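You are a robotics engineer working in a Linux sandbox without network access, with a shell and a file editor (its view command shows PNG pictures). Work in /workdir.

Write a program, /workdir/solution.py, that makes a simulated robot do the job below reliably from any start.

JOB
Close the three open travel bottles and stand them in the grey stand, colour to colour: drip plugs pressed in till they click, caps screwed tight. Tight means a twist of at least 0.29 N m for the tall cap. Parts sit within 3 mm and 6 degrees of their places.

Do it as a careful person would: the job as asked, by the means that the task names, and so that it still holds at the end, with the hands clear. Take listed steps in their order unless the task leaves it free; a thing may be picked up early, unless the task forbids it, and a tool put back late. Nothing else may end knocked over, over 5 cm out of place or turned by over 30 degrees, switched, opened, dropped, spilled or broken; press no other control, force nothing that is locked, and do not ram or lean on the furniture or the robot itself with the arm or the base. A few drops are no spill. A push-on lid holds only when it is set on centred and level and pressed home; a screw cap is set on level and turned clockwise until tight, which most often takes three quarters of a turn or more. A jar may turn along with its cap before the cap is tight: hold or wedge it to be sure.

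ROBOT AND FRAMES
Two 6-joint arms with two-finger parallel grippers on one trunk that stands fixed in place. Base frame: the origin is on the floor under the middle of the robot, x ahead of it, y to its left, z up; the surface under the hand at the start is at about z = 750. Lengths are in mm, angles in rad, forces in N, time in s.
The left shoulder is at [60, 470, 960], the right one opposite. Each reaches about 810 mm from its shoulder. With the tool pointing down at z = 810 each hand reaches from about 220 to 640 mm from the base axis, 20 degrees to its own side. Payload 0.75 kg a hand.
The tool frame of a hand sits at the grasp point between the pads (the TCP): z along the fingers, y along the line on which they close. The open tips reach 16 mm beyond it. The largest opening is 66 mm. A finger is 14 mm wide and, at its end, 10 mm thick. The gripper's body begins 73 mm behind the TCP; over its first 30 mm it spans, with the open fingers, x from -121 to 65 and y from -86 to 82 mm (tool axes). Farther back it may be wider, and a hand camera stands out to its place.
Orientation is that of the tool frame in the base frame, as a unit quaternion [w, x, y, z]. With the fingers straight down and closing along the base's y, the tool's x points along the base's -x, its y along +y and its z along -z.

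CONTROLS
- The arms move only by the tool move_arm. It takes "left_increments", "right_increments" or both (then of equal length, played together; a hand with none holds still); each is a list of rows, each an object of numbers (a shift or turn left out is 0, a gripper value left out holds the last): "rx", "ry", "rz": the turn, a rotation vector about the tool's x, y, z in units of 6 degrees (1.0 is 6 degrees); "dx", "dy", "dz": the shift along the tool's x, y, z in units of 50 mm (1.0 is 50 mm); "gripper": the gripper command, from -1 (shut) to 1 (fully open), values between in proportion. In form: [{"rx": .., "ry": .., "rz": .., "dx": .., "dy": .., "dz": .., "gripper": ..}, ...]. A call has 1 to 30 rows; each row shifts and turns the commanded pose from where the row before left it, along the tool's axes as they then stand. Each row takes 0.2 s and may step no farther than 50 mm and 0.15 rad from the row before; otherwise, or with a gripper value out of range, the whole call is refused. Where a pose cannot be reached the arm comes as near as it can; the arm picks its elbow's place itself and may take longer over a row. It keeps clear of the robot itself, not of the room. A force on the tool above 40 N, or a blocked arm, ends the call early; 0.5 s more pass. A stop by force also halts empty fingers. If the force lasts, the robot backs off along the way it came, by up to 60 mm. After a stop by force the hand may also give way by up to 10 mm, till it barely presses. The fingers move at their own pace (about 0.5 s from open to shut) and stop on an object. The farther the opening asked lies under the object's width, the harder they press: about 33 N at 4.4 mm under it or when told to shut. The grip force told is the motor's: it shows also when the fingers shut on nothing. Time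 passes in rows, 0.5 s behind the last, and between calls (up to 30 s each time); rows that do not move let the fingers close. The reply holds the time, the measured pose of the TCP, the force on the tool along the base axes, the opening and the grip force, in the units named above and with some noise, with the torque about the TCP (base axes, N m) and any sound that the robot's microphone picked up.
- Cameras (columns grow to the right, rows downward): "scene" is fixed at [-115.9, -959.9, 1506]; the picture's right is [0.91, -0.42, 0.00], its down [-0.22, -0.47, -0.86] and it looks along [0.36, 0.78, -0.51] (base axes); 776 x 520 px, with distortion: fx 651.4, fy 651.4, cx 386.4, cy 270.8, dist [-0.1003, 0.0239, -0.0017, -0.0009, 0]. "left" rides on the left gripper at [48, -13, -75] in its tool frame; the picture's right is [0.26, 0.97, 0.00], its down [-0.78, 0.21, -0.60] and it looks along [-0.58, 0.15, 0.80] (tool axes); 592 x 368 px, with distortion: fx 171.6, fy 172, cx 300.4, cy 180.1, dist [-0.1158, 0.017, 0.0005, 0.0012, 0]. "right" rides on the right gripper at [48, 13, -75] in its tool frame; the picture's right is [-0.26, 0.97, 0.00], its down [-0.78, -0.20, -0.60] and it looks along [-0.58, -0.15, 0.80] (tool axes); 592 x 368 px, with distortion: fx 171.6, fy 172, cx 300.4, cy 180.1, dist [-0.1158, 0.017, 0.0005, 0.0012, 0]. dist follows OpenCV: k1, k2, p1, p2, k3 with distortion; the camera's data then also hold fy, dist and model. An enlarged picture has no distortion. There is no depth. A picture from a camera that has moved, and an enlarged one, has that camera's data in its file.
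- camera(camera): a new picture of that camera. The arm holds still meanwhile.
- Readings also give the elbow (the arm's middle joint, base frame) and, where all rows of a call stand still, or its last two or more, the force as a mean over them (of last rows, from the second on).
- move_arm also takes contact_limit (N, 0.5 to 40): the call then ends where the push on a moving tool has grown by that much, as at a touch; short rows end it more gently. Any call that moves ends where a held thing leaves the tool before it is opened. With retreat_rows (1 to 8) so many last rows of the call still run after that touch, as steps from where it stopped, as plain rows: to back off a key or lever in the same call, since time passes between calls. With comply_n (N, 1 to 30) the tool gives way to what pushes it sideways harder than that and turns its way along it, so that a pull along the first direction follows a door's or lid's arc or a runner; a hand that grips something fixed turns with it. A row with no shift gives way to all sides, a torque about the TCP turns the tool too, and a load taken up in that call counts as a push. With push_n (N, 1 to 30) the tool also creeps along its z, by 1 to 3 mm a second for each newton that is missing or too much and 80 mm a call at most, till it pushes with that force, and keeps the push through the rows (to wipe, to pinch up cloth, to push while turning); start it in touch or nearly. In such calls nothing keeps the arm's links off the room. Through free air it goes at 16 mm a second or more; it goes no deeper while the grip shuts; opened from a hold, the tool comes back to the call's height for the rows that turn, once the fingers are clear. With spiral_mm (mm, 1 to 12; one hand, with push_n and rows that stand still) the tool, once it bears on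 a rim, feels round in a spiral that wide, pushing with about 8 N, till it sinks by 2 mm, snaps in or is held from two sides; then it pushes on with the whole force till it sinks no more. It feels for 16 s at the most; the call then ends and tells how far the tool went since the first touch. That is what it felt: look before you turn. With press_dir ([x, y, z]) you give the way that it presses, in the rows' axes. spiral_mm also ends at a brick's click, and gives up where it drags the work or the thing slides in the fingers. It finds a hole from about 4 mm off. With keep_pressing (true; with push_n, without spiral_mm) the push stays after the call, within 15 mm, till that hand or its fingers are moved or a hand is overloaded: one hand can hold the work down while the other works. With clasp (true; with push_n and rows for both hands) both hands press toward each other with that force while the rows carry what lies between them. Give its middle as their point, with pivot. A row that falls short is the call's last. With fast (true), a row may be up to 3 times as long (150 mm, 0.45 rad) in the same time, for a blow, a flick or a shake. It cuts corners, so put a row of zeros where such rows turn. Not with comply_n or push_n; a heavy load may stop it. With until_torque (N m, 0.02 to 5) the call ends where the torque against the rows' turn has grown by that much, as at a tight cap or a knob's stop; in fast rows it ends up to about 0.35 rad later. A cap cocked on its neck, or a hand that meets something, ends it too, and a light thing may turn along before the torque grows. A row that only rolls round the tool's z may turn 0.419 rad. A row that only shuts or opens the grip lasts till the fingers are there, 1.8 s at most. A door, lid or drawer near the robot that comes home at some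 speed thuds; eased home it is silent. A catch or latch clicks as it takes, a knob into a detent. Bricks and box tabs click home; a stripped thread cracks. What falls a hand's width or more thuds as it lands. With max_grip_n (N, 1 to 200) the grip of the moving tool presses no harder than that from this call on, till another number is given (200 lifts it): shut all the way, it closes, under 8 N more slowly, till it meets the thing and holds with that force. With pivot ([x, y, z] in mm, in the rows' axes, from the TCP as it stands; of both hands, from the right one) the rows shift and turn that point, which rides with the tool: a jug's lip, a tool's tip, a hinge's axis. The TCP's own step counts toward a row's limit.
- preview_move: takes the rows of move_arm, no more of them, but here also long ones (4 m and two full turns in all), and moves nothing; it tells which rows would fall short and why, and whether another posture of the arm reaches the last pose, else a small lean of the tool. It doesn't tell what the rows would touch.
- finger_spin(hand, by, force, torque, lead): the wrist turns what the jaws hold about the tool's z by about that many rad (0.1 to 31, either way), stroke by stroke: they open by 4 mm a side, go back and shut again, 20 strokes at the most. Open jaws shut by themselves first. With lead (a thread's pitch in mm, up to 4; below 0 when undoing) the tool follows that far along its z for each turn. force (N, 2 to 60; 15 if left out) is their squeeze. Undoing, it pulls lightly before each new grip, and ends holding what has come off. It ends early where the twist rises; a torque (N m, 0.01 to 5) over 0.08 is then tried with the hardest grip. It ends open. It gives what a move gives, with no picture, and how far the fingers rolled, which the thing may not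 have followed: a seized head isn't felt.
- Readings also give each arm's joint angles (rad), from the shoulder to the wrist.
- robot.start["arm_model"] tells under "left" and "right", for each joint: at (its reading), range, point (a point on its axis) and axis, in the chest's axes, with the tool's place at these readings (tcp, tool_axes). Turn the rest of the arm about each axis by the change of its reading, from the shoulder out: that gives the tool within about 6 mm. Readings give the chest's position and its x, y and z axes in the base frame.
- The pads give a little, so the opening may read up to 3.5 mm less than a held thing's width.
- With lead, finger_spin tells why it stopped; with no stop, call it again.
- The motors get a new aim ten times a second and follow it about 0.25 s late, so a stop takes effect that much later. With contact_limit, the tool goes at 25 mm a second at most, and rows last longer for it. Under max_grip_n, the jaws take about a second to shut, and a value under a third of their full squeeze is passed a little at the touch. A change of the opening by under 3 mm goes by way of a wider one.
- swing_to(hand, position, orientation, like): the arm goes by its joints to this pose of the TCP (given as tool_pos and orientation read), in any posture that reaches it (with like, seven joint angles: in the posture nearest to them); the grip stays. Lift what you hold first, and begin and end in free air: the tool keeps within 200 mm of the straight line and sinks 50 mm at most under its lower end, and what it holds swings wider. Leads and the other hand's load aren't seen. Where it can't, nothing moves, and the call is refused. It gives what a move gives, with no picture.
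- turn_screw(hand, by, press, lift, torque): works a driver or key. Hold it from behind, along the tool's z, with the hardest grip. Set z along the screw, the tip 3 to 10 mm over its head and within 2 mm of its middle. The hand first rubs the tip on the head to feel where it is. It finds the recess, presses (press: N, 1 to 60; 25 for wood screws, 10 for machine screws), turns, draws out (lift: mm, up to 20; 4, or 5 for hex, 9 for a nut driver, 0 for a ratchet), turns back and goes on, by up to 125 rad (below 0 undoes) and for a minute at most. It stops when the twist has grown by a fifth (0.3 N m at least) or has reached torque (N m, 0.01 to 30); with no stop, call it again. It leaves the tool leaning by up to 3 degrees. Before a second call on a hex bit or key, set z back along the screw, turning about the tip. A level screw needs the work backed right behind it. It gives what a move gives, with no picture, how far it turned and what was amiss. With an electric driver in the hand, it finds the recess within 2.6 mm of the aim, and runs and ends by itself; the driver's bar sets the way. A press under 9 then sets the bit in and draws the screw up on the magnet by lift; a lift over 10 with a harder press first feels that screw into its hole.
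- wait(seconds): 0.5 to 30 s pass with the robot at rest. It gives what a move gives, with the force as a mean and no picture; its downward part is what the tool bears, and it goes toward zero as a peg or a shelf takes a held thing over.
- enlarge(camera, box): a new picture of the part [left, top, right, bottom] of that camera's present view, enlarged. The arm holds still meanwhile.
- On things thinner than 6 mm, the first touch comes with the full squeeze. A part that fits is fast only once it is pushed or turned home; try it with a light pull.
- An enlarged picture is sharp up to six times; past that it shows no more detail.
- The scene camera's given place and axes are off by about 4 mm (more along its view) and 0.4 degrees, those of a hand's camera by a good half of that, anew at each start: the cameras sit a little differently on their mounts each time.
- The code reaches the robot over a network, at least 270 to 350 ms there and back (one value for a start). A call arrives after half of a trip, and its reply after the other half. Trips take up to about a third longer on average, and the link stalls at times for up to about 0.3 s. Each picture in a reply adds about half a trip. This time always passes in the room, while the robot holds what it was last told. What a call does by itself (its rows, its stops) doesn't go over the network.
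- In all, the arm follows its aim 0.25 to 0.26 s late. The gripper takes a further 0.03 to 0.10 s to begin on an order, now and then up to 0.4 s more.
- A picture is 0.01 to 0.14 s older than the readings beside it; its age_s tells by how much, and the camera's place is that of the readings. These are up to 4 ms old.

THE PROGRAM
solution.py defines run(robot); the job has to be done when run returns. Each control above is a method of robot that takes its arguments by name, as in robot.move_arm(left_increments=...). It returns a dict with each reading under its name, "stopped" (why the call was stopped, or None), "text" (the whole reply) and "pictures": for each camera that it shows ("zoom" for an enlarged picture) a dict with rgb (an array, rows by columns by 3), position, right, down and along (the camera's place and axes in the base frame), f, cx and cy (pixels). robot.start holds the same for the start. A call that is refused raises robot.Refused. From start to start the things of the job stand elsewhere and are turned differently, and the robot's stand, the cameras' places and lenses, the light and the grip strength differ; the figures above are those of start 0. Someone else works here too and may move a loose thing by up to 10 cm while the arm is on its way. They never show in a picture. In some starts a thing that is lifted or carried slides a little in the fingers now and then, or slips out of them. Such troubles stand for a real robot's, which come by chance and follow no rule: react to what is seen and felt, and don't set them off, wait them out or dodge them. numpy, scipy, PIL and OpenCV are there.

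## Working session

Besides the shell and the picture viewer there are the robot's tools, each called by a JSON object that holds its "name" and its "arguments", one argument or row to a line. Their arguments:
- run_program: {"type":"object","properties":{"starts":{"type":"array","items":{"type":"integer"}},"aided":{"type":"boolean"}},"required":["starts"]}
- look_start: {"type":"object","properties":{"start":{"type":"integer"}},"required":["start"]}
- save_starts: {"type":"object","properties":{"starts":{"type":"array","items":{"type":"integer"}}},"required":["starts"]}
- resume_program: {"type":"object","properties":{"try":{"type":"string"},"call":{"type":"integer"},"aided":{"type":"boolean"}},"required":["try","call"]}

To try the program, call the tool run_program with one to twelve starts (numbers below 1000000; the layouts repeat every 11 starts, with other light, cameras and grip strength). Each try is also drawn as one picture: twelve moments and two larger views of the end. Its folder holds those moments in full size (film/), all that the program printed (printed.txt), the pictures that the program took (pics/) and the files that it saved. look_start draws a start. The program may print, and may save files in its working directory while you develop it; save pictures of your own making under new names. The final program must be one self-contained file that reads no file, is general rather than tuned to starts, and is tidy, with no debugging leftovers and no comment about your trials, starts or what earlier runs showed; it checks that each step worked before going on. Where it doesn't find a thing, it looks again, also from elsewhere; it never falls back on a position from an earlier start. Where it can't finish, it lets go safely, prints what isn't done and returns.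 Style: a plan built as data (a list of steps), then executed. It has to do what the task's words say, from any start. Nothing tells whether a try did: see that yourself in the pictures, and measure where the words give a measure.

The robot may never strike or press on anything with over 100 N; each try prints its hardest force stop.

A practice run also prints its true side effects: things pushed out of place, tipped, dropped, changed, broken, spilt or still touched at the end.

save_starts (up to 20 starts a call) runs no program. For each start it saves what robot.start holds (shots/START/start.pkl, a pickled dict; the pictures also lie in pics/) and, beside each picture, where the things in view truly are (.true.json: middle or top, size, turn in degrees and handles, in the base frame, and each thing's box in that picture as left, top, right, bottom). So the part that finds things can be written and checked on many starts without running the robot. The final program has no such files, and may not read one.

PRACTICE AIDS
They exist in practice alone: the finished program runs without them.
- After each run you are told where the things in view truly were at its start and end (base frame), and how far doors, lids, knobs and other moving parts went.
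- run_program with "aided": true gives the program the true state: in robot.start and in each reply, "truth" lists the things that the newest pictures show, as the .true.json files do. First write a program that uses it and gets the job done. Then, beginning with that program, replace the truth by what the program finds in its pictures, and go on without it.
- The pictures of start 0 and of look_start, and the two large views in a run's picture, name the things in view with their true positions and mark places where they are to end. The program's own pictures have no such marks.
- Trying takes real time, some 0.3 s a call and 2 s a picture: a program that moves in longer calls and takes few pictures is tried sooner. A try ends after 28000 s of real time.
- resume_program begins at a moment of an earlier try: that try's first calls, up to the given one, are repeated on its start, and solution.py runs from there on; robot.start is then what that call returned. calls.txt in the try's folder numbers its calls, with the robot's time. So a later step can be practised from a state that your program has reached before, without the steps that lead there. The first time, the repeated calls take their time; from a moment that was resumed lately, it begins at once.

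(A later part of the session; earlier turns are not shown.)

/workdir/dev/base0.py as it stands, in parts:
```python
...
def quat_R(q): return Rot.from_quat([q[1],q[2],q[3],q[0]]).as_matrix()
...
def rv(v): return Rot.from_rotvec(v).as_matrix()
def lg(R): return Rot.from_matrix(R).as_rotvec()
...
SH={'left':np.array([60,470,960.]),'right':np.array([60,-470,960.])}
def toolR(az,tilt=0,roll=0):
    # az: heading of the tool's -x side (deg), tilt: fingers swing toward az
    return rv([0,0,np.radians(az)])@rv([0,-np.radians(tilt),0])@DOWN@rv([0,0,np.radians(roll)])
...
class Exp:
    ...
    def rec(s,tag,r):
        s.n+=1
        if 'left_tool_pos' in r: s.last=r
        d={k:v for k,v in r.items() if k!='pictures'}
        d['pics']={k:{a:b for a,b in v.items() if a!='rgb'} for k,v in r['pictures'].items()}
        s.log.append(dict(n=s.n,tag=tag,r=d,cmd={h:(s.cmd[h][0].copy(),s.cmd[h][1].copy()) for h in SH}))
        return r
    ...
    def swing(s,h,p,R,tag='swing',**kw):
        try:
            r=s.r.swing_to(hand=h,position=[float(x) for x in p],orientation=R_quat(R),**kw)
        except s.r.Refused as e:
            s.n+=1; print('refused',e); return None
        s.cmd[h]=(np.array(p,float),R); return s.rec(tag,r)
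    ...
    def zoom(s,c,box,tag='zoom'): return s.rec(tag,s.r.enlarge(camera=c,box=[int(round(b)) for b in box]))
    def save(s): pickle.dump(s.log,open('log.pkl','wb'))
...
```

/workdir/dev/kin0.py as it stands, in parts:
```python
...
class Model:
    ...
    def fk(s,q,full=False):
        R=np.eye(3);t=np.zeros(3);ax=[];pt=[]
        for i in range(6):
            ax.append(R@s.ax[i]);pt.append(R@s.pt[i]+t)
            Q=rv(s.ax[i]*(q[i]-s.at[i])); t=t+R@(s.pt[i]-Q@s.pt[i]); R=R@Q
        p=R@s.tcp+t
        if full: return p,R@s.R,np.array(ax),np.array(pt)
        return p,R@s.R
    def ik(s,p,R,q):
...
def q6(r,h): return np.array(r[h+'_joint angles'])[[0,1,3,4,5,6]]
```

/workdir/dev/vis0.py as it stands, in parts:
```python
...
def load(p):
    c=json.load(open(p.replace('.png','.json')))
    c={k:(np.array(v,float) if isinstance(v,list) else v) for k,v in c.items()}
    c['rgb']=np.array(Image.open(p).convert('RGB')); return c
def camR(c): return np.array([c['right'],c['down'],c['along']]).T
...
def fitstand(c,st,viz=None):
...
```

{"name": "run_program", "arguments": {
  "starts": [1,2,9,16],
  "aided": true
}}

```text
start 1: the program ran to its end; ended at 69 s after 47 calls; force stops 0; side effects: none; picture: runs/004_start1/film.png
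truly, at the start (base frame, mm): blue-banded bottle middle [399.0, 142.0, 796.0], turned 174.0 degrees; pink-banded bottle middle [437.0, -260.0, 802.0], turned -65.0 degrees; green-banded bottle middle [546.0, -169.0, 802.0], turned -29.0 degrees; drip plug middle [447.0, -360.0, 759.0], turned -141.0 degrees; tall cap middle [589.0, -53.0, 766.0], turned -98.0 degrees; drip plug middle [458.0, -42.0, 767.0], turned 66.0 degrees; tall cap middle [313.0, -300.0, 772.0], turned 130.0 degrees; drip plug middle [330.0, -152.0, 767.0], turned -41.0 degrees; tall cap middle [455.0, 64.0, 772.0], turned -22.0 degrees; bottle stand middle [398.0, -111.0, 769.0], turned -90.0 degrees; bottle board middle [433.0, -121.0, 758.0], turned -90.0 degrees; lens box middle [358.0, 385.0, 759.0], turned -86.0 degrees; wipes box middle [463.0, 380.0, 758.0], turned -95.0 degrees
truly, at the end (base frame, mm): blue-banded bottle middle [399.0, 142.0, 796.0], turned 174.0 degrees; pink-banded bottle middle [437.0, -260.0, 802.0], turned -65.0 degrees; green-banded bottle middle [546.0, -169.0, 802.0], turned -29.0 degrees; drip plug middle [447.0, -360.0, 759.0], turned -141.0 degrees; drip plug middle [458.0, -42.0, 767.0], turned 66.0 degrees; tall cap middle [313.0, -300.0, 772.0], turned 130.0 degrees; drip plug middle [330.0, -152.0, 767.0], turned -41.0 degrees; tall cap middle [455.0, 64.0, 772.0], turned -22.0 degrees; lens box middle [358.0, 385.0, 759.0], turned -86.0 degrees; washed cap middle [361.0, -585.0, 767.0], turned -90.0 degrees; bottle brush middle [428.0, -645.0, 812.0], turned -90.0 degrees; wipes box middle [463.0, 380.0, 758.0], turned -95.0 degrees; washed cap middle [361.0, -645.0, 767.0], turned -90.0 degrees; short peg middle [468.0, -600.0, 780.0], turned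 -90.0 degrees; bottle stand middle [398.0, -111.0, 769.0], turned -90.0 degrees; bottle board middle [433.0, -121.0, 758.0], turned -90.0 degrees

start 2: the program ran to its end; ended at 72 s after 47 calls; force stops 0; side effects: none; picture: runs/004_start2/film.png
truly, at the start (base frame, mm): blue-banded bottle middle [423.0, 88.0, 802.0], turned 103.0 degrees; pink-banded bottle middle [513.0, 137.0, 802.0], turned -147.0 degrees; green-banded bottle middle [585.0, -69.0, 796.0], turned 155.0 degrees; drip plug middle [638.0, -265.0, 761.0], turned -88.0 degrees; tall cap middle [459.0, -116.0, 772.0], turned -99.0 degrees; drip plug middle [498.0, -182.0, 767.0], turned 104.0 degrees; tall cap middle [586.0, 31.0, 766.0], turned 61.0 degrees; drip plug middle [411.0, -359.0, 761.0], turned -115.0 degrees; tall cap middle [295.0, -86.0, 770.0], turned -10.0 degrees; bottle stand middle [398.0, -61.0, 769.0], turned -90.0 degrees; bottle board middle [433.0, -71.0, 758.0], turned -90.0 degrees; lens box middle [358.0, 435.0, 759.0], turned -86.0 degrees; wipes box middle [463.0, 430.0, 758.0], turned -95.0 degrees
truly, at the end (base frame, mm): blue-banded bottle middle [423.0, 88.0, 802.0], turned 103.0 degrees; pink-banded bottle middle [513.0, 137.0, 802.0], turned -147.0 degrees; green-banded bottle middle [585.0, -69.0, 796.0], turned 155.0 degrees; drip plug middle [638.0, -265.0, 761.0], turned -88.0 degrees; tall cap middle [459.0, -116.0, 772.0], turned -99.0 degrees; drip plug middle [498.0, -182.0, 767.0], turned 104.0 degrees; tall cap middle [586.0, 31.0, 766.0], turned 61.0 degrees; drip plug middle [411.0, -359.0, 761.0], turned -115.0 degrees; tall cap middle [295.0, -86.0, 770.0], turned -10.0 degrees; washed cap middle [361.0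, -535.0, 767.0], turned -90.0 degrees; washed cap middle [361.0, -595.0, 767.0], turned -90.0 degrees; short peg middle [468.0, -550.0, 780.0], turned -90.0 degrees; lens box middle [358.0, 435.0, 759.0], turned -86.0 degrees; bottle stand middle [398.0, -61.0, 769.0], turned -90.0 degrees; long peg middle [543.0, -535.0, 795.0], turned -90.0 degrees; peg board middle [453.0, -595.0, 764.0], turned -90.0 degrees

start 9: the program ran to its end; ended at 70 s after 47 calls; force stops 0; side effects: none; picture: runs/004_start9/film.png
truly, at the start (base frame, mm): blue-banded bottle middle [577.0, 123.0, 796.0], turned -132.0 degrees; pink-banded bottle middle [362.0, 310.0, 796.0], turned -84.0 degrees; green-banded bottle middle [544.0, 270.0, 796.0], turned 147.0 degrees; drip plug middle [518.0, 66.0, 767.0], turned -14.0 degrees; tall cap middle [468.0, 82.0, 772.0], turned 12.0 degrees; drip plug middle [344.0, -207.0, 759.0], turned 9.0 degrees; tall cap middle [618.0, -183.0, 766.0], turned 50.0 degrees; drip plug middle [604.0, -2.0, 761.0], turned -81.0 degrees; tall cap middle [479.0, -269.0, 766.0], turned 164.0 degrees; bottle stand middle [398.0, 39.0, 769.0], turned -90.0 degrees; bottle board middle [433.0, 29.0, 758.0], turned -90.0 degrees; washed cap middle [361.0, -435.0, 767.0], turned -90.0 degrees; short peg middle [468.0, -450.0, 780.0], turned -90.0 degrees; bottle brush middle [428.0, -495.0, 812.0], turned -90.0 degrees; long peg middle [543.0, -435.0, 795.0], turned -90.0 degrees; washed cap middle [361.0, -495.0, 767.0], turned -90.0 degrees
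truly, at the end (base frame, mm): blue-banded bottle middle [577.0, 123.0, 796.0], turned -132.0 degrees; pink-banded bottle middle [362.0, 310.0, 796.0], turned -84.0 degrees; green-banded bottle middle [544.0, 270.0, 796.0], turned 147.0 degrees; drip plug middle [518.0, 66.0, 767.0], turned -14.0 degrees; tall cap middle [468.0, 82.0, 772.0], turned 12.0 degrees; drip plug middle [344.0, -207.0, 759.0], turned 9.0 degrees; tall cap middle [618.0, -183.0, 766.0], turned 50.0 degrees; drip plug middle [604.0, -2.0, 761.0], turned -81.0 degrees; tall cap middle [479.0, -269.0, 766.0], turned 164.0 degrees; bottle brush middle [428.0, -495.0, 812.0], turned -90.0 degrees; washed cap middle [361.0, -435.0, 767.0], turned -90.0 degrees; bottle stand middle [398.0, 39.0, 769.0], turned -90.0 degrees; washed cap middle [361.0, -495.0, 767.0], turned -90.0 degrees; short peg middle [468.0, -450.0, 780.0], turned -90.0 degrees; washed cap middle [361.0, -555.0, 767.0], turned -90.0 degrees; bottle board middle [433.0, 29.0, 758.0], turned -90.0 degrees

start 16: the program ran to its end; ended at 68 s after 47 calls; force stops 0; side effects: none; picture: runs/004_start16/film.png
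truly, at the start (base frame, mm): blue-banded bottle middle [327.0, 251.0, 802.0], turned -156.0 degrees; pink-banded bottle middle [615.0, 145.0, 796.0], turned 13.0 degrees; green-banded bottle middle [339.0, 349.0, 796.0], turned -149.0 degrees; drip plug middle [330.0, 129.0, 767.0], turned -94.0 degrees; tall cap middle [594.0, 40.0, 764.0], turned 88.0 degrees; drip plug middle [328.0, -25.0, 767.0], turned 60.0 degrees; tall cap middle [501.0, 97.0, 772.0], turned 65.0 degrees; drip plug middle [458.0, 4.0, 767.0], turned -23.0 degrees; tall cap middle [495.0, -72.0, 772.0], turned 55.0 degrees; bottle stand middle [398.0, 89.0, 769.0], turned -90.0 degrees; bottle board middle [433.0, 79.0, 758.0], turned -90.0 degrees; wipes box middle [463.0, 580.0, 758.0], turned -95.0 degrees; washed cap middle [361.0, -385.0, 767.0], turned -90.0 degrees; lens box middle [358.0, 585.0, 759.0], turned -86.0 degrees; short peg middle [468.0, -400.0, 780.0], turned -90.0 degrees; bottle brush middle [428.0, -445.0, 812.0], turned -90.0 degrees
truly, at the end (base frame, mm): blue-banded bottle middle [327.0, 251.0, 802.0], turned -156.0 degrees; pink-banded bottle middle [615.0, 145.0, 796.0], turned 13.0 degrees; green-banded bottle middle [339.0, 349.0, 796.0], turned -149.0 degrees; drip plug middle [330.0, 129.0, 767.0], turned -94.0 degrees; tall cap middle [594.0, 40.0, 764.0], turned 88.0 degrees; drip plug middle [328.0, -25.0, 767.0], turned 60.0 degrees; tall cap middle [501.0, 97.0, 772.0], turned 65.0 degrees; drip plug middle [458.0, 4.0, 767.0], turned -23.0 degrees; tall cap middle [495.0, -72.0, 772.0], turned 55.0 degrees; bottle brush middle [428.0, -445.0, 812.0], turned -90.0 degrees; washed cap middle [361.0, -385.0, 767.0], turned -90.0 degrees; washed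 cap middle [361.0, -445.0, 767.0], turned -90.0 degrees; bottle stand middle [398.0, 89.0, 769.0], turned -90.0 degrees; washed cap middle [361.0, -505.0, 767.0], turned -90.0 degrees; short peg middle [468.0, -400.0, 780.0], turned -90.0 degrees; bottle board middle [433.0, 79.0, 758.0], turned -90.0 degrees
```

```bash
cd /workdir/dev; ls ../runs; cat > a3.py <<'E'
from vis0 import *
import warnings; warnings.simplefilter('ignore')
import sys
for run,st in (('004_start1',(398,-111)),('005_start2',(398,-61)),('006_start9',(398,39)),('007_start16',(398,89))):
    log=pickle.load(open(f'../runs/{run}/log.pkl','rb'))
    zs=[l for l in log if l['tag'].startswith('zoom')]; fs=sorted(glob.glob(f'../runs/{run}/pics/*zoom.png'))
    out=[]; print(run)
    for l,f in zip(zs,fs):
        c=load(f); h=l['tag'][4:]
        r=[k for k in log if k['n']==l['n']-1][0]['r']
        d,med,n=fitstand(c,st)
        D=camR(d)@camR(c).T; p=np.array(r[h+'_tool_pos']); R=quat_R(r[h+'_orientation'])
        pt=d['position']+D@(p-c['position'])
        if n>130:
            print(h[0],p.round(),'dTCP',(pt-p).round(1),'rot',np.degrees(lg(D)).round(1),n)
            out.append((h,q6(r,h),p,R,c['position'],camR(c),d['position'],camR(d),n))
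    pickle.dump(out,open(f'cal_{run}.pkl','wb'))
E
python3 a3.py
```

```text
002_start0
003_start0
004_start1
004_start16
004_start2
004_start9
004_start1
r [ 393. -113.  922.] dTCP [-2.6  0.9  2.9] rot [ 2.1  1.3 -1.5] 238
r [ 395. -112.  922.] dTCP [-1.3  2.   3.1] rot [ 2.1  1.2 -1.5] 239
r [ 395. -112.  922.] dTCP [-3.2 -1.   3.1] rot [ 2.2  0.8 -1.5] 272
r [ 395. -112.  922.] dTCP [-1.8  1.2  3.1] rot [ 2.   0.3 -1.6] 275
r [ 357. -154.  986.] dTCP [-2.9  0.5  2.4] rot [ 2.3  1.2 -1.3] 226
r [ 264. -124.  939.] dTCP [-3.6 -0.3  3.8] rot [ 2.   1.6 -1.7] 182
r [ 368. -141.  917.] dTCP [-1.6 -2.2  3.5] rot [ 2.2  1.2 -2. ] 245
r [ 330. -186.  951.] dTCP [ 0.5 -6.8  2. ] rot [ 2.5  0.6 -2.1] 239
r [ 257. -260.  950.] dTCP [-2.3 -0.3  1.9] rot [ 2.4  1.2 -1.7] 238
r [ 259. -258.  955.] dTCP [ 1.5 -5.8  2.5] rot [ 2.6  1.  -1.8] 222
l [330.   7. 919.] dTCP [ 1.6  0.6 -2.2] rot [-0.9 -0.1  2.8] 229
l [331.   6. 919.] dTCP [ 0.1  1.1 -1. ] rot [-0.8  0.1  2.7] 164
l [331.   6. 919.] dTCP [-2.5 -3.3 -1.2] rot [-0.9 -0.2  2.9] 236
l [302.  55. 984.] dTCP [ 2.2  0.5 -4.5] rot [-1.2 -0.3  2.6] 210
l [203.  45. 936.] dTCP [ 3.3  0.3 -4.3] rot [-1.1 -0.1  2.5] 186
l [311.  40. 915.] dTCP [ 2.6 -0.2 -1.3] rot [-1.5  0.7  2.7] 244
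l [282.  91. 949.] dTCP [-0.8 -0.4 -1.2] rot [-2.2  1.6  1.9] 231
l [228. 181. 948.] dTCP [ 3.8 -1.1 -1.6] rot [-1.3  0.8  2.7] 206
l [231. 177. 954.] dTCP [ 0.4 -2.1  0.1] rot [-2.1  1.7  1.9] 234Traceback (most recent call last):
  File "/workdir/dev/a3.py", line 5, in <module>
    log=pickle.load(open(f'../runs/{run}/log.pkl','rb'))
                    ~~~~^^^^^^^^^^^^^^^^^^^^^^^^^^^^^^^
FileNotFoundError: [Errno 2] No such file or directory: '../runs/005_start2/log.pkl'
```

```bash
cd /workdir/dev; sed -i "s/005_start2/004_start2/; s/006_start9/004_start9/; s/007_start16/004_start16/; s/^            print(h\[0\]/            if len(out)%5==0: print(h[0]/" a3.py; python3 a3.py; cat > a4.py <<'E'
from vis0 import *
for f in ['cal0.pkl']+sorted(glob.glob('cal_*.pkl')):
    data=pickle.load(open(f,'rb')); s=0 if f=='cal0.pkl' else int(f.split('start')[1][:-4])
    st=pickle.load(open(f'../shots/{s}/start.pkl','rb'))
    for h in SH:
        M=Model(st['arm_model'][h],np.array([0,0,960.]))
        D=[d for d in data if d[0]==h and d[8]>130]
        for mode in('joints','joints+base','joints+base+sag'):
            def res(x):
                out=[]
                for _,q,p,R,cp,cR,tp,tR,n in D:
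                    p0,R0,ax,pt=M.fk(q,True); dq=x[:6].copy()/1000
                    if 'sag' in mode:
                        lev=lambda i:np.cross(ax[i],(p0+pt[4])/2-pt[i])[2]/500
                        for j,i in enumerate((1,2,4)): dq[i]+=x[18+j]/1000*lev(i)
                    p1,R1=M.fk(q+dq); 
                    if 'base' in mode:
                        B=rv(x[15:18]/1000); p1=SH[h]+B@(p1-SH[h])+x[12:15]; R1=B@R1
                    Dd=R1@R0.T; pp=p1+(p-p0); c=pp+Dd@(cp-p)+R1@x[6:9]; Rc=Dd@cR@rv(x[9:12]/1000)
                    ctr=np.array([398,0,782.]); 
                    out.append(np.r_[c+Rc@(tR.T@(p-[0,0,p[2]-782]-tp))-(p-[0,0,p[2]-782]),np.degrees(lg(Rc@tR.T))*2])
                return np.r_[np.ravel(out),x[:6]/200,x[6:9]/5,x[9:12]/10,x[12:15]/15,x[15:18]/50,x[18:]/100]
            r=least_squares(res,np.zeros(21)); e=r.fun[:6*len(D)].reshape(-1,6)
            print(s,h[0],len(D),mode,'rms mm',e[:,:3].std(0),'deg',e[:,3:].std(0)/2,'' if mode!='joints+base' else r.x[:18].round(0))
E
python3 a4.py
```

```text
004_start1
r [ 393. -113.  922.] dTCP [-2.6  0.9  2.9] rot [ 2.1  1.3 -1.5] 238
r [ 264. -124.  939.] dTCP [-3.6 -0.3  3.8] rot [ 2.   1.6 -1.7] 182
l [330.   7. 919.] dTCP [ 1.6  0.6 -2.2] rot [-0.9 -0.1  2.8] 229
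l [311.  40. 915.] dTCP [ 2.6 -0.2 -1.3] rot [-1.5  0.7  2.7] 244
004_start2
r [397. -67. 920.] dTCP [-1.1  3.1 -0.2] rot [ 0.  -2.  -2.5] 220
r [263. -84. 937.] dTCP [-0.9  3.1  0.1] rot [ 0.6 -1.9 -2.2] 189
l [347.  18. 920.] dTCP [-4.6 -0.4  2.8] rot [-1.2 -0.6 -2.6] 223
l [328.  51. 914.] dTCP [-5.1 -1.2  3.5] rot [-0.4 -1.2 -2.7] 251
004_start9
r [359. -25. 919.] dTCP [ 3.7 -5.  -2.2] rot [1.2 4.2 0.4] 226
r [334. -54. 914.] dTCP [ 6.7 -6.7 -3.6] rot [ 0.5  3.  -1.1] 239
l [393.  49. 920.] dTCP [-2.  -4.6  2. ] rot [ 0.7 -2.7 -0.3] 270
l [368.  80. 914.] dTCP [-1.1 -6.2  3.4] rot [ 0.3 -2.2 -1.5] 228
004_start16
r [339. -13. 919.] dTCP [-1.4  7.3 -5.2] rot [ 2.  -1.2  0.7] 232
r [209. -51. 936.] dTCP [-1.3  9.  -1.6] rot [ 2.1 -0.1  0.7] 144
l [395.  93. 921.] dTCP [-1.6  8.2  6. ] rot [0.1 2.6 3.2] 213
l [264. 105. 938.] dTCP [ 1.  11.2  6.1] rot [0.3 2.6 3. ] 173
0 l 12 joints rms mm [0.42 0.38 0.62] deg [0.1  0.23 0.08] 
0 l 12 joints+base rms mm [0.22 0.33 0.21] deg [0.1  0.2  0.07] [  6.  10.  -5. -23.  24.  33.  -1.   0.   3.  -3.  -2.  -2.   3.  -1.  -4. -18.  -0.  -0.]
0 l 12 joints+base+sag rms mm [0.2  0.29 0.17] deg [0.1  0.2  0.08] 
0 r 12 joints rms mm [0.21 0.16 0.19] deg [0.1  0.26 0.05] 
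0 r 12 joints+base rms mm [0.18 0.15 0.19] deg [0.1  0.26 0.06] [-1. 12.  0.  1. -4. -2. -1.  1.  1. -1. -0. -0.  0. -0.  0.  5. -6. -0.]
0 r 12 joints+base+sag rms mm [0.17 0.14 0.2 ] deg [0.1  0.26 0.05] 
1 l 9 joints rms mm [0.84 0.53 1.06] deg [0.14 0.16 0.12] 
1 l 9 joints+base rms mm [0.46 0.44 0.97] deg [0.17 0.14 0.13] [  2.  35.  -9.  12.  -6.  47.  -1.   2.   0.  -0.   1.  -0.   1.   4.  -6. -31. -22.  -0.]
1 l 9 joints+base+sag rms mm [0.49 0.46 0.88] deg [0.2  0.14 0.13] 
1 r 10 joints rms mm [0.54 0.24 0.69] deg [0.22 0.2  0.09] 
1 r 10 joints+base rms mm [0.27 0.34 0.44] deg [0.18 0.18 0.05] [ -5. -18.   2.  36. -11.  13.  -0.   1.  -2.   4.   1.   1.   0.  -4.  -3.  -4.   8.  -0.]
1 r 10 joints+base+sag rms mm [0.2  0.29 0.42] deg [0.16 0.2  0.05] 
16 l 10 joints rms mm [0.88 0.93 1.12] deg [0.28 0.27 0.33] 
16 l 10 joints+base rms mm [0.37 0.6  0.85] deg [0.25 0.29 0.18] [ -4.  -4.  -7.  10.  45.  48.   2.   0.  -2.   5.  -3.  -2.   5.   2.  -3. -17.  12.   0.]
16 l 10 joints+base+sag rms mm [0.36 0.56 0.68] deg [0.26 0.27 0.17] 
16 r 10 joints rms mm [0.51 1.04 1.36] deg [0.18 0.34 0.11] 
16 r 10 joints+base rms mm [0.3  0.31 0.86] deg [0.22 0.23 0.1 ] [  5. -17. -14.  -9. -29.  -5.  -3.  -1.   3.   1.  -4.  -3.  -6.  -3.  -3. -12.  23.   0.]
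16 r 10 joints+base+sag rms mm [0.29 0.31 0.87] deg [0.21 0.23 0.1 ] 
2 l 9 joints rms mm [0.41 0.44 1.12] deg [0.18 0.21 0.08] 
2 l 9 joints+base rms mm [0.36 0.14 0.99] deg [0.19 0.2  0.1 ] [  2.   4. -15.  -7.  -9. -43.   3.  -1.  -4.   4.  -5.  -4.  -4.   1.  -2.  -2.   3.  -0.]
2 l 9 joints+base+sag rms mm [0.35 0.16 0.9 ] deg [0.22 0.21 0.09] 
2 r 10 joints rms mm [0.34 0.52 0.66] deg [0.17 0.27 0.05] 
2 r 10 joints+base rms mm [0.27 0.2  0.43] deg [0.21 0.25 0.05] [ 12.  -1.  -8. -25. -18.  59.   1.   0.  -2.  -4.   0.   0.  -3.  -2.  -2.  -5.   2.   1.]
2 r 10 joints+base+sag rms mm [0.27 0.21 0.42] deg [0.22 0.24 0.05] 
9 l 10 joints rms mm [0.37 0.39 0.44] deg [0.22 0.22 0.12] 
9 l 10 joints+base rms mm [0.22 0.31 0.36] deg [0.21 0.23 0.12] [ 19.   4. -12. -48.  -2.  17.  -2.   0.  -2.  -2.  -4.  -2.  -1.   1.  -5.  -5.  -3.  -1.]
9 l 10 joints+base+sag rms mm [0.2  0.31 0.38] deg [0.21 0.22 0.12] 
9 r 9 joints rms mm [0.41 0.35 0.77] deg [0.28 0.43 0.09] 
9 r 9 joints+base rms mm [0.2  0.21 0.71] deg [0.22 0.42 0.11] [-25.   1.  -6.  65.  27. -38.  -2.   1.  -1.   2.  -3.  -2.   4.  -3.  -5.   2.   3.  -2.]
9 r 9 joints+base+sag rms mm [0.18 0.22 0.67] deg [0.23 0.41 0.11] 
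```

```bash
cd /workdir/dev && cat > e3.py <<'E'
def run(robot):
    e=Exp(robot); M={h:Model(robot.start['arm_model'][h],np.array([0,0,960.])) for h in SH}
    def goq(qs,tag,hold=0):
        rows={}
        for h,q in qs.items():
            p,R=M[h].fk(q); rows[h]=e.rows(h,p,R,step=15); e.cmd[h]=(p,R)
        n=max(len(r) for r in rows.values())+hold
        r=e.rec(tag,robot.move_arm(**{h+'_increments':(rows[h]+[{}]*30)[:n] for h in rows})); e.log[-1]['qc']={h:q.copy() for h,q in qs.items()}
    for rad,z,tilt,roll in ((300,930,0,0),(420,920,0,0),(550,920,0,0),(480,1020,0,90),(500,920,0,180),(560,930,35,0),(680,930,45,0),(740,950,80,0),(560,960,85,0),(400,940,-35,0)):
        q0={}
        for h,sg in(('left',1),('right',-1)):
            az=-sg*(35 if rad<600 else 40 if rad<700 else 27)
            if rad>650: az=-sg*70
            p=SH[h]+rad*np.array([np.cos(np.radians(az)),np.sin(np.radians(az)),0]); p[2]=z
            if rad>650 and h=='left': p=np.array([300,380,1020.]); R=toolR(0)
            else: R=toolR(az,tilt,roll)
            if e.swing(h,p,R) is None: continue
            q0[h]=M[h].ik(p,R,q6(e.last,h))
        for s in(1,-1):
            goq({h:q0[h]+s*0.05 for h in q0},'off'); goq(q0,'from%+d'%s)
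        if rad==420:
            for k in range(12): goq({h:q0[h]+0.001*(k+1) for h in q0},'tiny')
            for k in range(6): goq({h:q0[h]+0.012+0.004*(k+1) for h in q0},'small')
            for k in range(3):
                h='right'; q=q0[h]+0.036+0.004*(k+1); e.swing(h,*M[h].fk(q),tag='tswing'); e.log[-1]['qc']={h:q}
    e.save()
E
(cat base0.py; grep -v "^from base0" kin0.py; cat e3.py) > ../solution.py
```

```text
(no output)
```

{"name": "run_program", "arguments": {
  "starts": [4,7]
}}

```text
start 4: the program crashed; ended at 67 s after 47 calls; force stops 0; side effects: none; picture: runs/005_start4/film.png
truly, at the start (base frame, mm): blue-banded bottle middle [439.0, 163.0, 796.0], turned -116.0 degrees; pink-banded bottle middle [644.0, -90.0, 796.0], turned 123.0 degrees; green-banded bottle middle [596.0, 128.0, 796.0], turned -35.0 degrees; drip plug middle [526.0, -396.0, 761.0], turned -110.0 degrees; tall cap middle [362.0, 115.0, 766.0], turned -76.0 degrees; drip plug middle [625.0, 8.0, 761.0], turned 39.0 degrees; tall cap middle [325.0, -109.0, 764.0], turned -80.0 degrees; drip plug middle [559.0, -194.0, 767.0], turned 75.0 degrees; tall cap middle [326.0, 14.0, 764.0], turned 82.0 degrees; lens box middle [408.0, 385.0, 759.0], turned -86.0 degrees; bottle stand middle [448.0, -111.0, 769.0], turned -90.0 degrees; wipes box middle [513.0, 380.0, 758.0], turned -95.0 degrees; bottle board middle [483.0, -121.0, 758.0], turned -90.0 degrees
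truly, at the end (base frame, mm): blue-banded bottle middle [439.0, 163.0, 796.0], turned -116.0 degrees; pink-banded bottle middle [644.0, -90.0, 796.0], turned 123.0 degrees; green-banded bottle middle [596.0, 128.0, 796.0], turned -35.0 degrees; drip plug middle [526.0, -396.0, 761.0], turned -110.0 degrees; tall cap middle [362.0, 115.0, 766.0], turned -76.0 degrees; drip plug middle [625.0, 8.0, 761.0], turned 39.0 degrees; tall cap middle [325.0, -109.0, 764.0], turned -80.0 degrees; drip plug middle [559.0, -194.0, 767.0], turned 75.0 degrees; tall cap middle [326.0, 14.0, 764.0], turned 82.0 degrees; bottle stand middle [448.0, -111.0, 769.0], turned -90.0 degrees; bottle board middle [483.0, -121.0, 758.0], turned -90.0 degrees; lens box middle [408.0, 385.0, 759.0], turned -86.0 degrees; wipes box middle [513.0, 380.0, 758.0], turned -95.0 degrees; bottle leaflet middle [820.0, -108.0, 883.0], turned -79.0 degrees
refused it found no way there; nothing moved
refused it found no way there; nothing moved
Traceback (most recent call last):
  File "solution.py", line 116, in run
    goq({h:q0[h]+s*0.05 for h in q0},'off'); goq(q0,'from%+d'%s)
    ~~~^^^^^^^^^^^^^^^^^^^^^^^^^^^^^^^^^^^^
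  File "solution.py", line 103, in goq
    n=max(len(r) for r in rows.values())+hold
      ~~~^^^^^^^^^^^^^^^^^^^^^^^^^^^^^^^
ValueError: max() iterable argument is empty

start 7: the program crashed; ended at 65 s after 47 calls; force stops 0; side effects: none; picture: runs/005_start7/film.png
truly, at the start (base frame, mm): blue-banded bottle middle [463.0, -363.0, 796.0], turned 142.0 degrees; pink-banded bottle middle [646.0, 8.0, 796.0], turned -3.0 degrees; green-banded bottle middle [365.0, 83.0, 802.0], turned 87.0 degrees; drip plug middle [332.0, 14.0, 759.0], turned -156.0 degrees; tall cap middle [589.0, -220.0, 772.0], turned 177.0 degrees; drip plug middle [619.0, 93.0, 764.0], turned 50.0 degrees; tall cap middle [425.0, -302.0, 766.0], turned 98.0 degrees; drip plug middle [507.0, -18.0, 767.0], turned -176.0 degrees; tall cap middle [633.0, -85.0, 766.0], turned 8.0 degrees; lens box middle [408.0, 435.0, 759.0], turned -86.0 degrees; wipes box middle [513.0, 430.0, 758.0], turned -95.0 degrees; washed cap middle [411.0, -535.0, 767.0], turned -90.0 degrees; bottle brush middle [478.0, -595.0, 812.0], turned -90.0 degrees; washed cap middle [411.0, -595.0, 767.0], turned -90.0 degrees; short peg middle [518.0, -550.0, 780.0], turned -90.0 degrees; long peg middle [593.0, -535.0, 795.0], turned -90.0 degrees
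truly, at the end (base frame, mm): blue-banded bottle middle [463.0, -363.0, 796.0], turned 142.0 degrees; pink-banded bottle middle [646.0, 8.0, 796.0], turned -3.0 degrees; green-banded bottle middle [365.0, 83.0, 802.0], turned 87.0 degrees; drip plug middle [332.0, 14.0, 759.0], turned -156.0 degrees; tall cap middle [589.0, -220.0, 772.0], turned 177.0 degrees; tall cap middle [425.0, -302.0, 766.0], turned 98.0 degrees; drip plug middle [507.0, -18.0, 767.0], turned -176.0 degrees; tall cap middle [633.0, -85.0, 766.0], turned 8.0 degrees; bottle stand middle [448.0, -61.0, 769.0], turned -90.0 degrees; bottle board middle [483.0, -71.0, 758.0], turned -90.0 degrees; wipes box middle [513.0, 430.0, 758.0], turned -95.0 degrees; lens box middle [408.0, 435.0, 759.0], turned -86.0 degrees; washed cap middle [411.0, -535.0, 767.0], turned -90.0 degrees; bottle leaflet middle [830.0, -99.0, 883.0], turned -75.0 degrees; long peg middle [593.0, -535.0, 795.0], turned -90.0 degrees; short peg middle [518.0, -550.0, 780.0], turned -90.0 degrees
refused it found no way there; nothing moved
refused it found no way there; nothing moved
Traceback (most recent call last):
  File "solution.py", line 116, in run
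    goq({h:q0[h]+s*0.05 for h in q0},'off'); goq(q0,'from%+d'%s)
    ~~~^^^^^^^^^^^^^^^^^^^^^^^^^^^^^^^^^^^^
  File "solution.py", line 103, in goq
    n=max(len(r) for r in rows.values())+hold
      ~~~^^^^^^^^^^^^^^^^^^^^^^^^^^^^^^^
ValueError: max() iterable argument is empty
```

```bash
cd /workdir/dev; cat > a5.py <<'E'
from vis0 import *
np.set_printoptions(precision=1)
for s in(4,7):
    st=pickle.load(open(f'../shots/{s}/start.pkl','rb'))
    M={h:Model(st['arm_model'][h],np.array([0,0,960.])) for h in SH}
    log=pickle.load(open(f'../runs/005_start{s}/log.pkl','rb'))
    for h in SH:
        for l in log:
            if 'qc' not in l or h not in l['qc'] or l['tag']=='off': continue
            r=l['r']; q=q6(r,h); e=(q-l['qc'][h])*1000
            if l['tag']=='from+1': e1=e; continue
            p,R,ax,pt=M[h].fk(q,True); rad=lambda P:np.hypot(*(P-SH[h])[:2])
            if l['tag']=='from-1':
                if h=='right' or s==4: print(s,h[0],'r',np.array([rad(pt[2]),rad(pt[4]),rad(p)]).round(),'q5 %.1f'%q[4],'mid',(e1+e)/2,'hw',(e1-e)/2)
            elif s==4 and h=='right': print('   ',l['tag'],r['time'],e)
E
python3 a5.py
```

```text
Traceback (most recent call last):
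  File "/workdir/dev/a5.py", line 6, in <module>
    log=pickle.load(open(f'../runs/005_start{s}/log.pkl','rb'))
                    ~~~~^^^^^^^^^^^^^^^^^^^^^^^^^^^^^^^^^^^^^^
FileNotFoundError: [Errno 2] No such file or directory: '../runs/005_start4/log.pkl'
```

```bash
cd /workdir/dev && sed -i 's/(500,920,0,180)/(500,920,0,160)/; s/^        for s in(1,-1):/        if not q0: continue\n        for s in(1,-1):/' e3.py && (cat base0.py; grep -v "^from base0" kin0.py; cat e3.py) > ../solution.py; sed -i 's/005_start/006_start/' a5.py
```

```text
(no output)
```

{"name": "run_program", "arguments": {
  "starts": [4,7],
  "aided": true
}}

```text
start 4: the program ran to its end; ended at 142 s after 81 calls; force stops 0; side effects: none; picture: runs/006_start4/film.png
truly, at the start (base frame, mm): blue-banded bottle middle [439.0, 163.0, 796.0], turned -116.0 degrees; pink-banded bottle middle [644.0, -90.0, 796.0], turned 123.0 degrees; green-banded bottle middle [596.0, 128.0, 796.0], turned -35.0 degrees; drip plug middle [526.0, -396.0, 761.0], turned -110.0 degrees; tall cap middle [362.0, 115.0, 766.0], turned -76.0 degrees; drip plug middle [625.0, 8.0, 761.0], turned 39.0 degrees; tall cap middle [325.0, -109.0, 764.0], turned -80.0 degrees; drip plug middle [559.0, -194.0, 767.0], turned 75.0 degrees; tall cap middle [326.0, 14.0, 764.0], turned 82.0 degrees; lens box middle [408.0, 385.0, 759.0], turned -86.0 degrees; bottle stand middle [448.0, -111.0, 769.0], turned -90.0 degrees; wipes box middle [513.0, 380.0, 758.0], turned -95.0 degrees; bottle board middle [483.0, -121.0, 758.0], turned -90.0 degrees
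truly, at the end (base frame, mm): blue-banded bottle middle [439.0, 163.0, 796.0], turned -116.0 degrees; pink-banded bottle middle [644.0, -90.0, 796.0], turned 123.0 degrees; green-banded bottle middle [596.0, 128.0, 796.0], turned -35.0 degrees; drip plug middle [526.0, -396.0, 761.0], turned -110.0 degrees; tall cap middle [362.0, 115.0, 766.0], turned -76.0 degrees; drip plug middle [625.0, 8.0, 761.0], turned 39.0 degrees; tall cap middle [325.0, -109.0, 764.0], turned -80.0 degrees; drip plug middle [559.0, -194.0, 767.0], turned 75.0 degrees; tall cap middle [326.0, 14.0, 764.0], turned 82.0 degrees; bottle stand middle [448.0, -111.0, 769.0], turned -90.0 degrees; lens box middle [408.0, 385.0, 759.0], turned -86.0 degrees; bottle board middle [483.0, -121.0, 758.0], turned -90.0 degrees; wipes box middle [513.0, 380.0, 758.0], turned -95.0 degrees; washed cap middle [411.0, -585.0, 767.0], turned -90.0 degrees; short peg middle [518.0, -600.0, 780.0], turned -90.0 degrees; long peg middle [593.0, -585.0, 795.0], turned -90.0 degrees

start 7: the program ran to its end; ended at 137 s after 81 calls; force stops 0; side effects: none; picture: runs/006_start7/film.png
truly, at the start (base frame, mm): blue-banded bottle middle [463.0, -363.0, 796.0], turned 142.0 degrees; pink-banded bottle middle [646.0, 8.0, 796.0], turned -3.0 degrees; green-banded bottle middle [365.0, 83.0, 802.0], turned 87.0 degrees; drip plug middle [332.0, 14.0, 759.0], turned -156.0 degrees; tall cap middle [589.0, -220.0, 772.0], turned 177.0 degrees; drip plug middle [619.0, 93.0, 764.0], turned 50.0 degrees; tall cap middle [425.0, -302.0, 766.0], turned 98.0 degrees; drip plug middle [507.0, -18.0, 767.0], turned -176.0 degrees; tall cap middle [633.0, -85.0, 766.0], turned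 8.0 degrees; lens box middle [408.0, 435.0, 759.0], turned -86.0 degrees; wipes box middle [513.0, 430.0, 758.0], turned -95.0 degrees; washed cap middle [411.0, -535.0, 767.0], turned -90.0 degrees; bottle brush middle [478.0, -595.0, 812.0], turned -90.0 degrees; washed cap middle [411.0, -595.0, 767.0], turned -90.0 degrees; short peg middle [518.0, -550.0, 780.0], turned -90.0 degrees; long peg middle [593.0, -535.0, 795.0], turned -90.0 degrees
truly, at the end (base frame, mm): blue-banded bottle middle [463.0, -363.0, 796.0], turned 142.0 degrees; pink-banded bottle middle [646.0, 8.0, 796.0], turned -3.0 degrees; green-banded bottle middle [365.0, 83.0, 802.0], turned 87.0 degrees; drip plug middle [332.0, 14.0, 759.0], turned -156.0 degrees; tall cap middle [589.0, -220.0, 772.0], turned 177.0 degrees; drip plug middle [619.0, 93.0, 764.0], turned 50.0 degrees; tall cap middle [425.0, -302.0, 766.0], turned 98.0 degrees; drip plug middle [507.0, -18.0, 767.0], turned -176.0 degrees; tall cap middle [633.0, -85.0, 766.0], turned 8.0 degrees; bottle stand middle [448.0, -61.0, 769.0], turned -90.0 degrees; lens box middle [408.0, 435.0, 759.0], turned -86.0 degrees; bottle board middle [483.0, -71.0, 758.0], turned -90.0 degrees; wipes box middle [513.0, 430.0, 758.0], turned -95.0 degrees; washed cap middle [411.0, -535.0, 767.0], turned -90.0 degrees; short peg middle [518.0, -550.0, 780.0], turned -90.0 degrees; bottle brush middle [478.0, -595.0, 812.0], turned -90.0 degrees
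```

```bash
cd /workdir/dev; python3 a5.py
```

```text
4 l r [ 33. 301. 300.] q5 1.1 mid [ 1.8 11.7  8.9 -0.1 -0.3  0. ] hw [3.5 7.  7.  2.  1.5 1. ]
4 l r [143. 421. 419.] q5 1.2 mid [-0.3 18.1  6.2  1.4  2.  -2.6] hw [ 3.5 13.   3.5  3.5  4.   3.5]
4 l r [251. 551. 549.] q5 1.5 mid [ 0.2 23.6 11.  -2.6 -0.3  0.9] hw [ 2.  19.   2.   2.5  3.5  2. ]
4 l r [182. 482. 479.] q5 1.6 mid [-0.5 20.7 12.2 -1.3  1.7 -0.9] hw [ 3.5 13.   5.5  0.   1.5  3.5]
4 l r [208. 500. 499.] q5 1.3 mid [ 0.1 20.1  5.8 -3.4 -1.5 -0.2] hw [ 2.  15.   2.   3.5  2.   6.5]
4 l r [172. 446. 558.] q5 0.5 mid [-0.8 20.3  8.7 -0.7  4.1 -5.5] hw [ 4.  13.   3.   2.5  4.5  3.5]
4 l r [ 39. 258. 257.] q5 1.4 mid [-3.5 11.3  5.7 -0.4  2.8 -3.1] hw [ 8.   5.5  8.5  2.   0.  10.5]
4 l r [ 42. 254. 254.] q5 1.4 mid [-2.5  5.3 10.2 -0.9  1.8 -3.6] hw [ 0.  11.5  4.   2.5  0.   0. ]
4 l r [175. 361. 560.] q5 -0.8 mid [-0.3 16.2  9.2 -2.4  5.4  1.8] hw [ 3.5  9.  10.5 -0.5  2.   6. ]
4 l r [223. 515. 400.] q5 2.0 mid [ 0.7 21.3  7.8 -0.1 -1.7  2.4] hw [ 2.5 15.   4.   2.   3.5  3.5]
4 r r [ 32. 300. 300.] q5 1.1 mid [ 0.4 11.   9.1 -2.5 -1.   0.5] hw [ 4.5 10.5  7.   0.5  1.   5. ]
4 r r [141. 419. 418.] q5 1.2 mid [-0.5 14.9 12.9 -2.5 -0.7  2. ] hw [ 3.5 16.   5.   0.5  3.5  3.5]
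    tiny 21.9 [-5.  -0.1  8.9 -1.  -5.2 -2.5]
    tiny 23.0 [-6.   3.9  7.9 -2.  -1.2 -3.5]
    tiny 24.1 [-3.   4.9  6.9 -3.  -2.2 -2.5]
    tiny 25.2 [-4.   5.9  6.9 -2.  -1.2 -3.5]
    tiny 26.2 [-5.   6.9  5.9 -3.  -0.2 -4.5]
    tiny 27.3 [-6.   5.9  4.9 -4.  -1.2 -5.5]
    tiny 28.4 [-4.   4.9  5.9 -4.  -2.2 -4.5]
    tiny 29.6 [-5.   3.9  9.9 -5.  -5.2 -5.5]
    tiny 30.7 [-6.   2.9  8.9 -2.  -4.2 -6.5]
    tiny 31.7 [-5.   1.9  7.9 -3.  -5.2 -7.5]
    tiny 32.8 [-1.   5.9 10.9 -4.  -3.2 -3.5]
    tiny 33.9 [-2.   4.9  9.9 -5.  -0.2 -4.5]
    small 35.1 [-4.   2.9 10.9  1.  -6.2 -3.5]
    small 36.2 [-3.   1.9  8.9 -3.  -7.2 -2.5]
    small 37.2 [-7.   2.9  5.9  0.  -5.2 -6.5]
    small 38.3 [-4.   2.9  5.9 -4.  -6.2 -1.5]
    small 39.4 [-4.   1.9  6.9 -1.  -7.2 -3.5]
    small 40.4 [-1.   1.9  9.9 -5.  -7.2 -0.5]
    tswing 41.5 [-5.   6.9  5.9 -2.  -2.2 -4.5]
    tswing 42.5 [-2.   5.9  1.9 -6.  -3.2 -3.5]
    tswing 43.5 [-5.   3.9  2.9 -3.  -5.2 -7.5]
4 r r [252. 551. 549.] q5 1.5 mid [-0.5 20.9 16.3 -2.5 -2.6  2.1] hw [ 3.5 13.5 12.   4.5 -3.5  3.5]
4 r r [182. 482. 480.] q5 1.6 mid [-0.1 19.6 13.5 -2.3 -3.1 -1.4] hw [ 3.5 12.   7.5  1.5  1.   4.5]
4 r r [208. 500. 499.] q5 1.3 mid [-0.2 19.2 14.1 -1.2 -6.5 -0.6] hw [ 3.5 14.   1.5  1.   7.   2. ]
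4 r r [172. 446. 559.] q5 0.5 mid [ 0.5 19.7 13.4 -0.7 -0.1  0.3] hw [ 4.5 12.5  8.5 -1.   3.5 10. ]
4 r r [248. 539. 678.] q5 0.6 mid [ 0.2 23.5 14.4 -0.7  2.1  1.4] hw [ 0.  17.   4.5  6.   3.5 -6. ]
4 r r [271. 543. 739.] q5 -0.2 mid [-0.3 26.2 12.   9.   9.2 -8.8] hw [ 3.5 14.   8.5  0.   1.   1.5]
4 r r [175. 361. 559.] q5 -0.8 mid [ 1.  16.5  9.9  1.5  4.7 -2.4] hw [ 1.  10.5  8.  -5.   4.5 10.5]
4 r r [224. 516. 401.] q5 2.0 mid [ 0.5 21.1  7.1 -1.6 -3.  -0.9] hw [ 4.5 13.   7.   3.5  2.5  3.5]
7 r r [ 33. 301. 300.] q5 1.1 mid [ 0.  10.3  8.   1.   0.7 -0.4] hw [9.  6.  7.  1.  4.5 8. ]
7 r r [143. 420. 419.] q5 1.2 mid [ 0.  15.2 11.8  1.5  0.4 -2.9] hw [ 7.  10.5  8.   1.5  2.5  8.5]
7 r r [252. 551. 550.] q5 1.5 mid [-1.  19.8 13.6  0.5 -2.4  1.6] hw [ 6.  12.5 11.5  2.5  1.5  8. ]
7 r r [183. 483. 481.] q5 1.6 mid [ 1.3 23.5  4.7  0.2  3.6 -0.9] hw [ 8.  13.   8.  -1.   3.5  7. ]
7 r r [207. 499. 498.] q5 1.3 mid [-0.8 15.  18.4 -0.2 -2.4 -0.1] hw [ 6.  15.   3.   2.   6.   9.5]
7 r r [172. 446. 559.] q5 0.6 mid [ 1.5 18.5 11.4 -2.4  4.   4.1] hw [ 5.5 11.5 10.5  4.5  2.5  3.5]
7 r r [249. 540. 679.] q5 0.6 mid [-0.3 25.3 11.4 -3.9  3.7  5.1] hw [ 5.5 13.  10.5 -1.   0.   7.5]
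7 r r [270. 543. 739.] q5 -0.2 mid [-1.3 23.6 18.4 -8.6  1.2  8.7] hw [ 4.5 13.5 13.  -1.5  2.   8. ]
7 r r [175. 361. 560.] q5 -0.8 mid [-3.  16.4  8.9 -3.5  5.2  1.7] hw [ 6.  10.5  7.   1.5  7.   6. ]
7 r r [225. 518. 403.] q5 2.0 mid [ 1.  24.5  2.9 -0.5 -1.3 -0.4] hw [ 6.   9.5 15.   2.5  0.   6. ]
```

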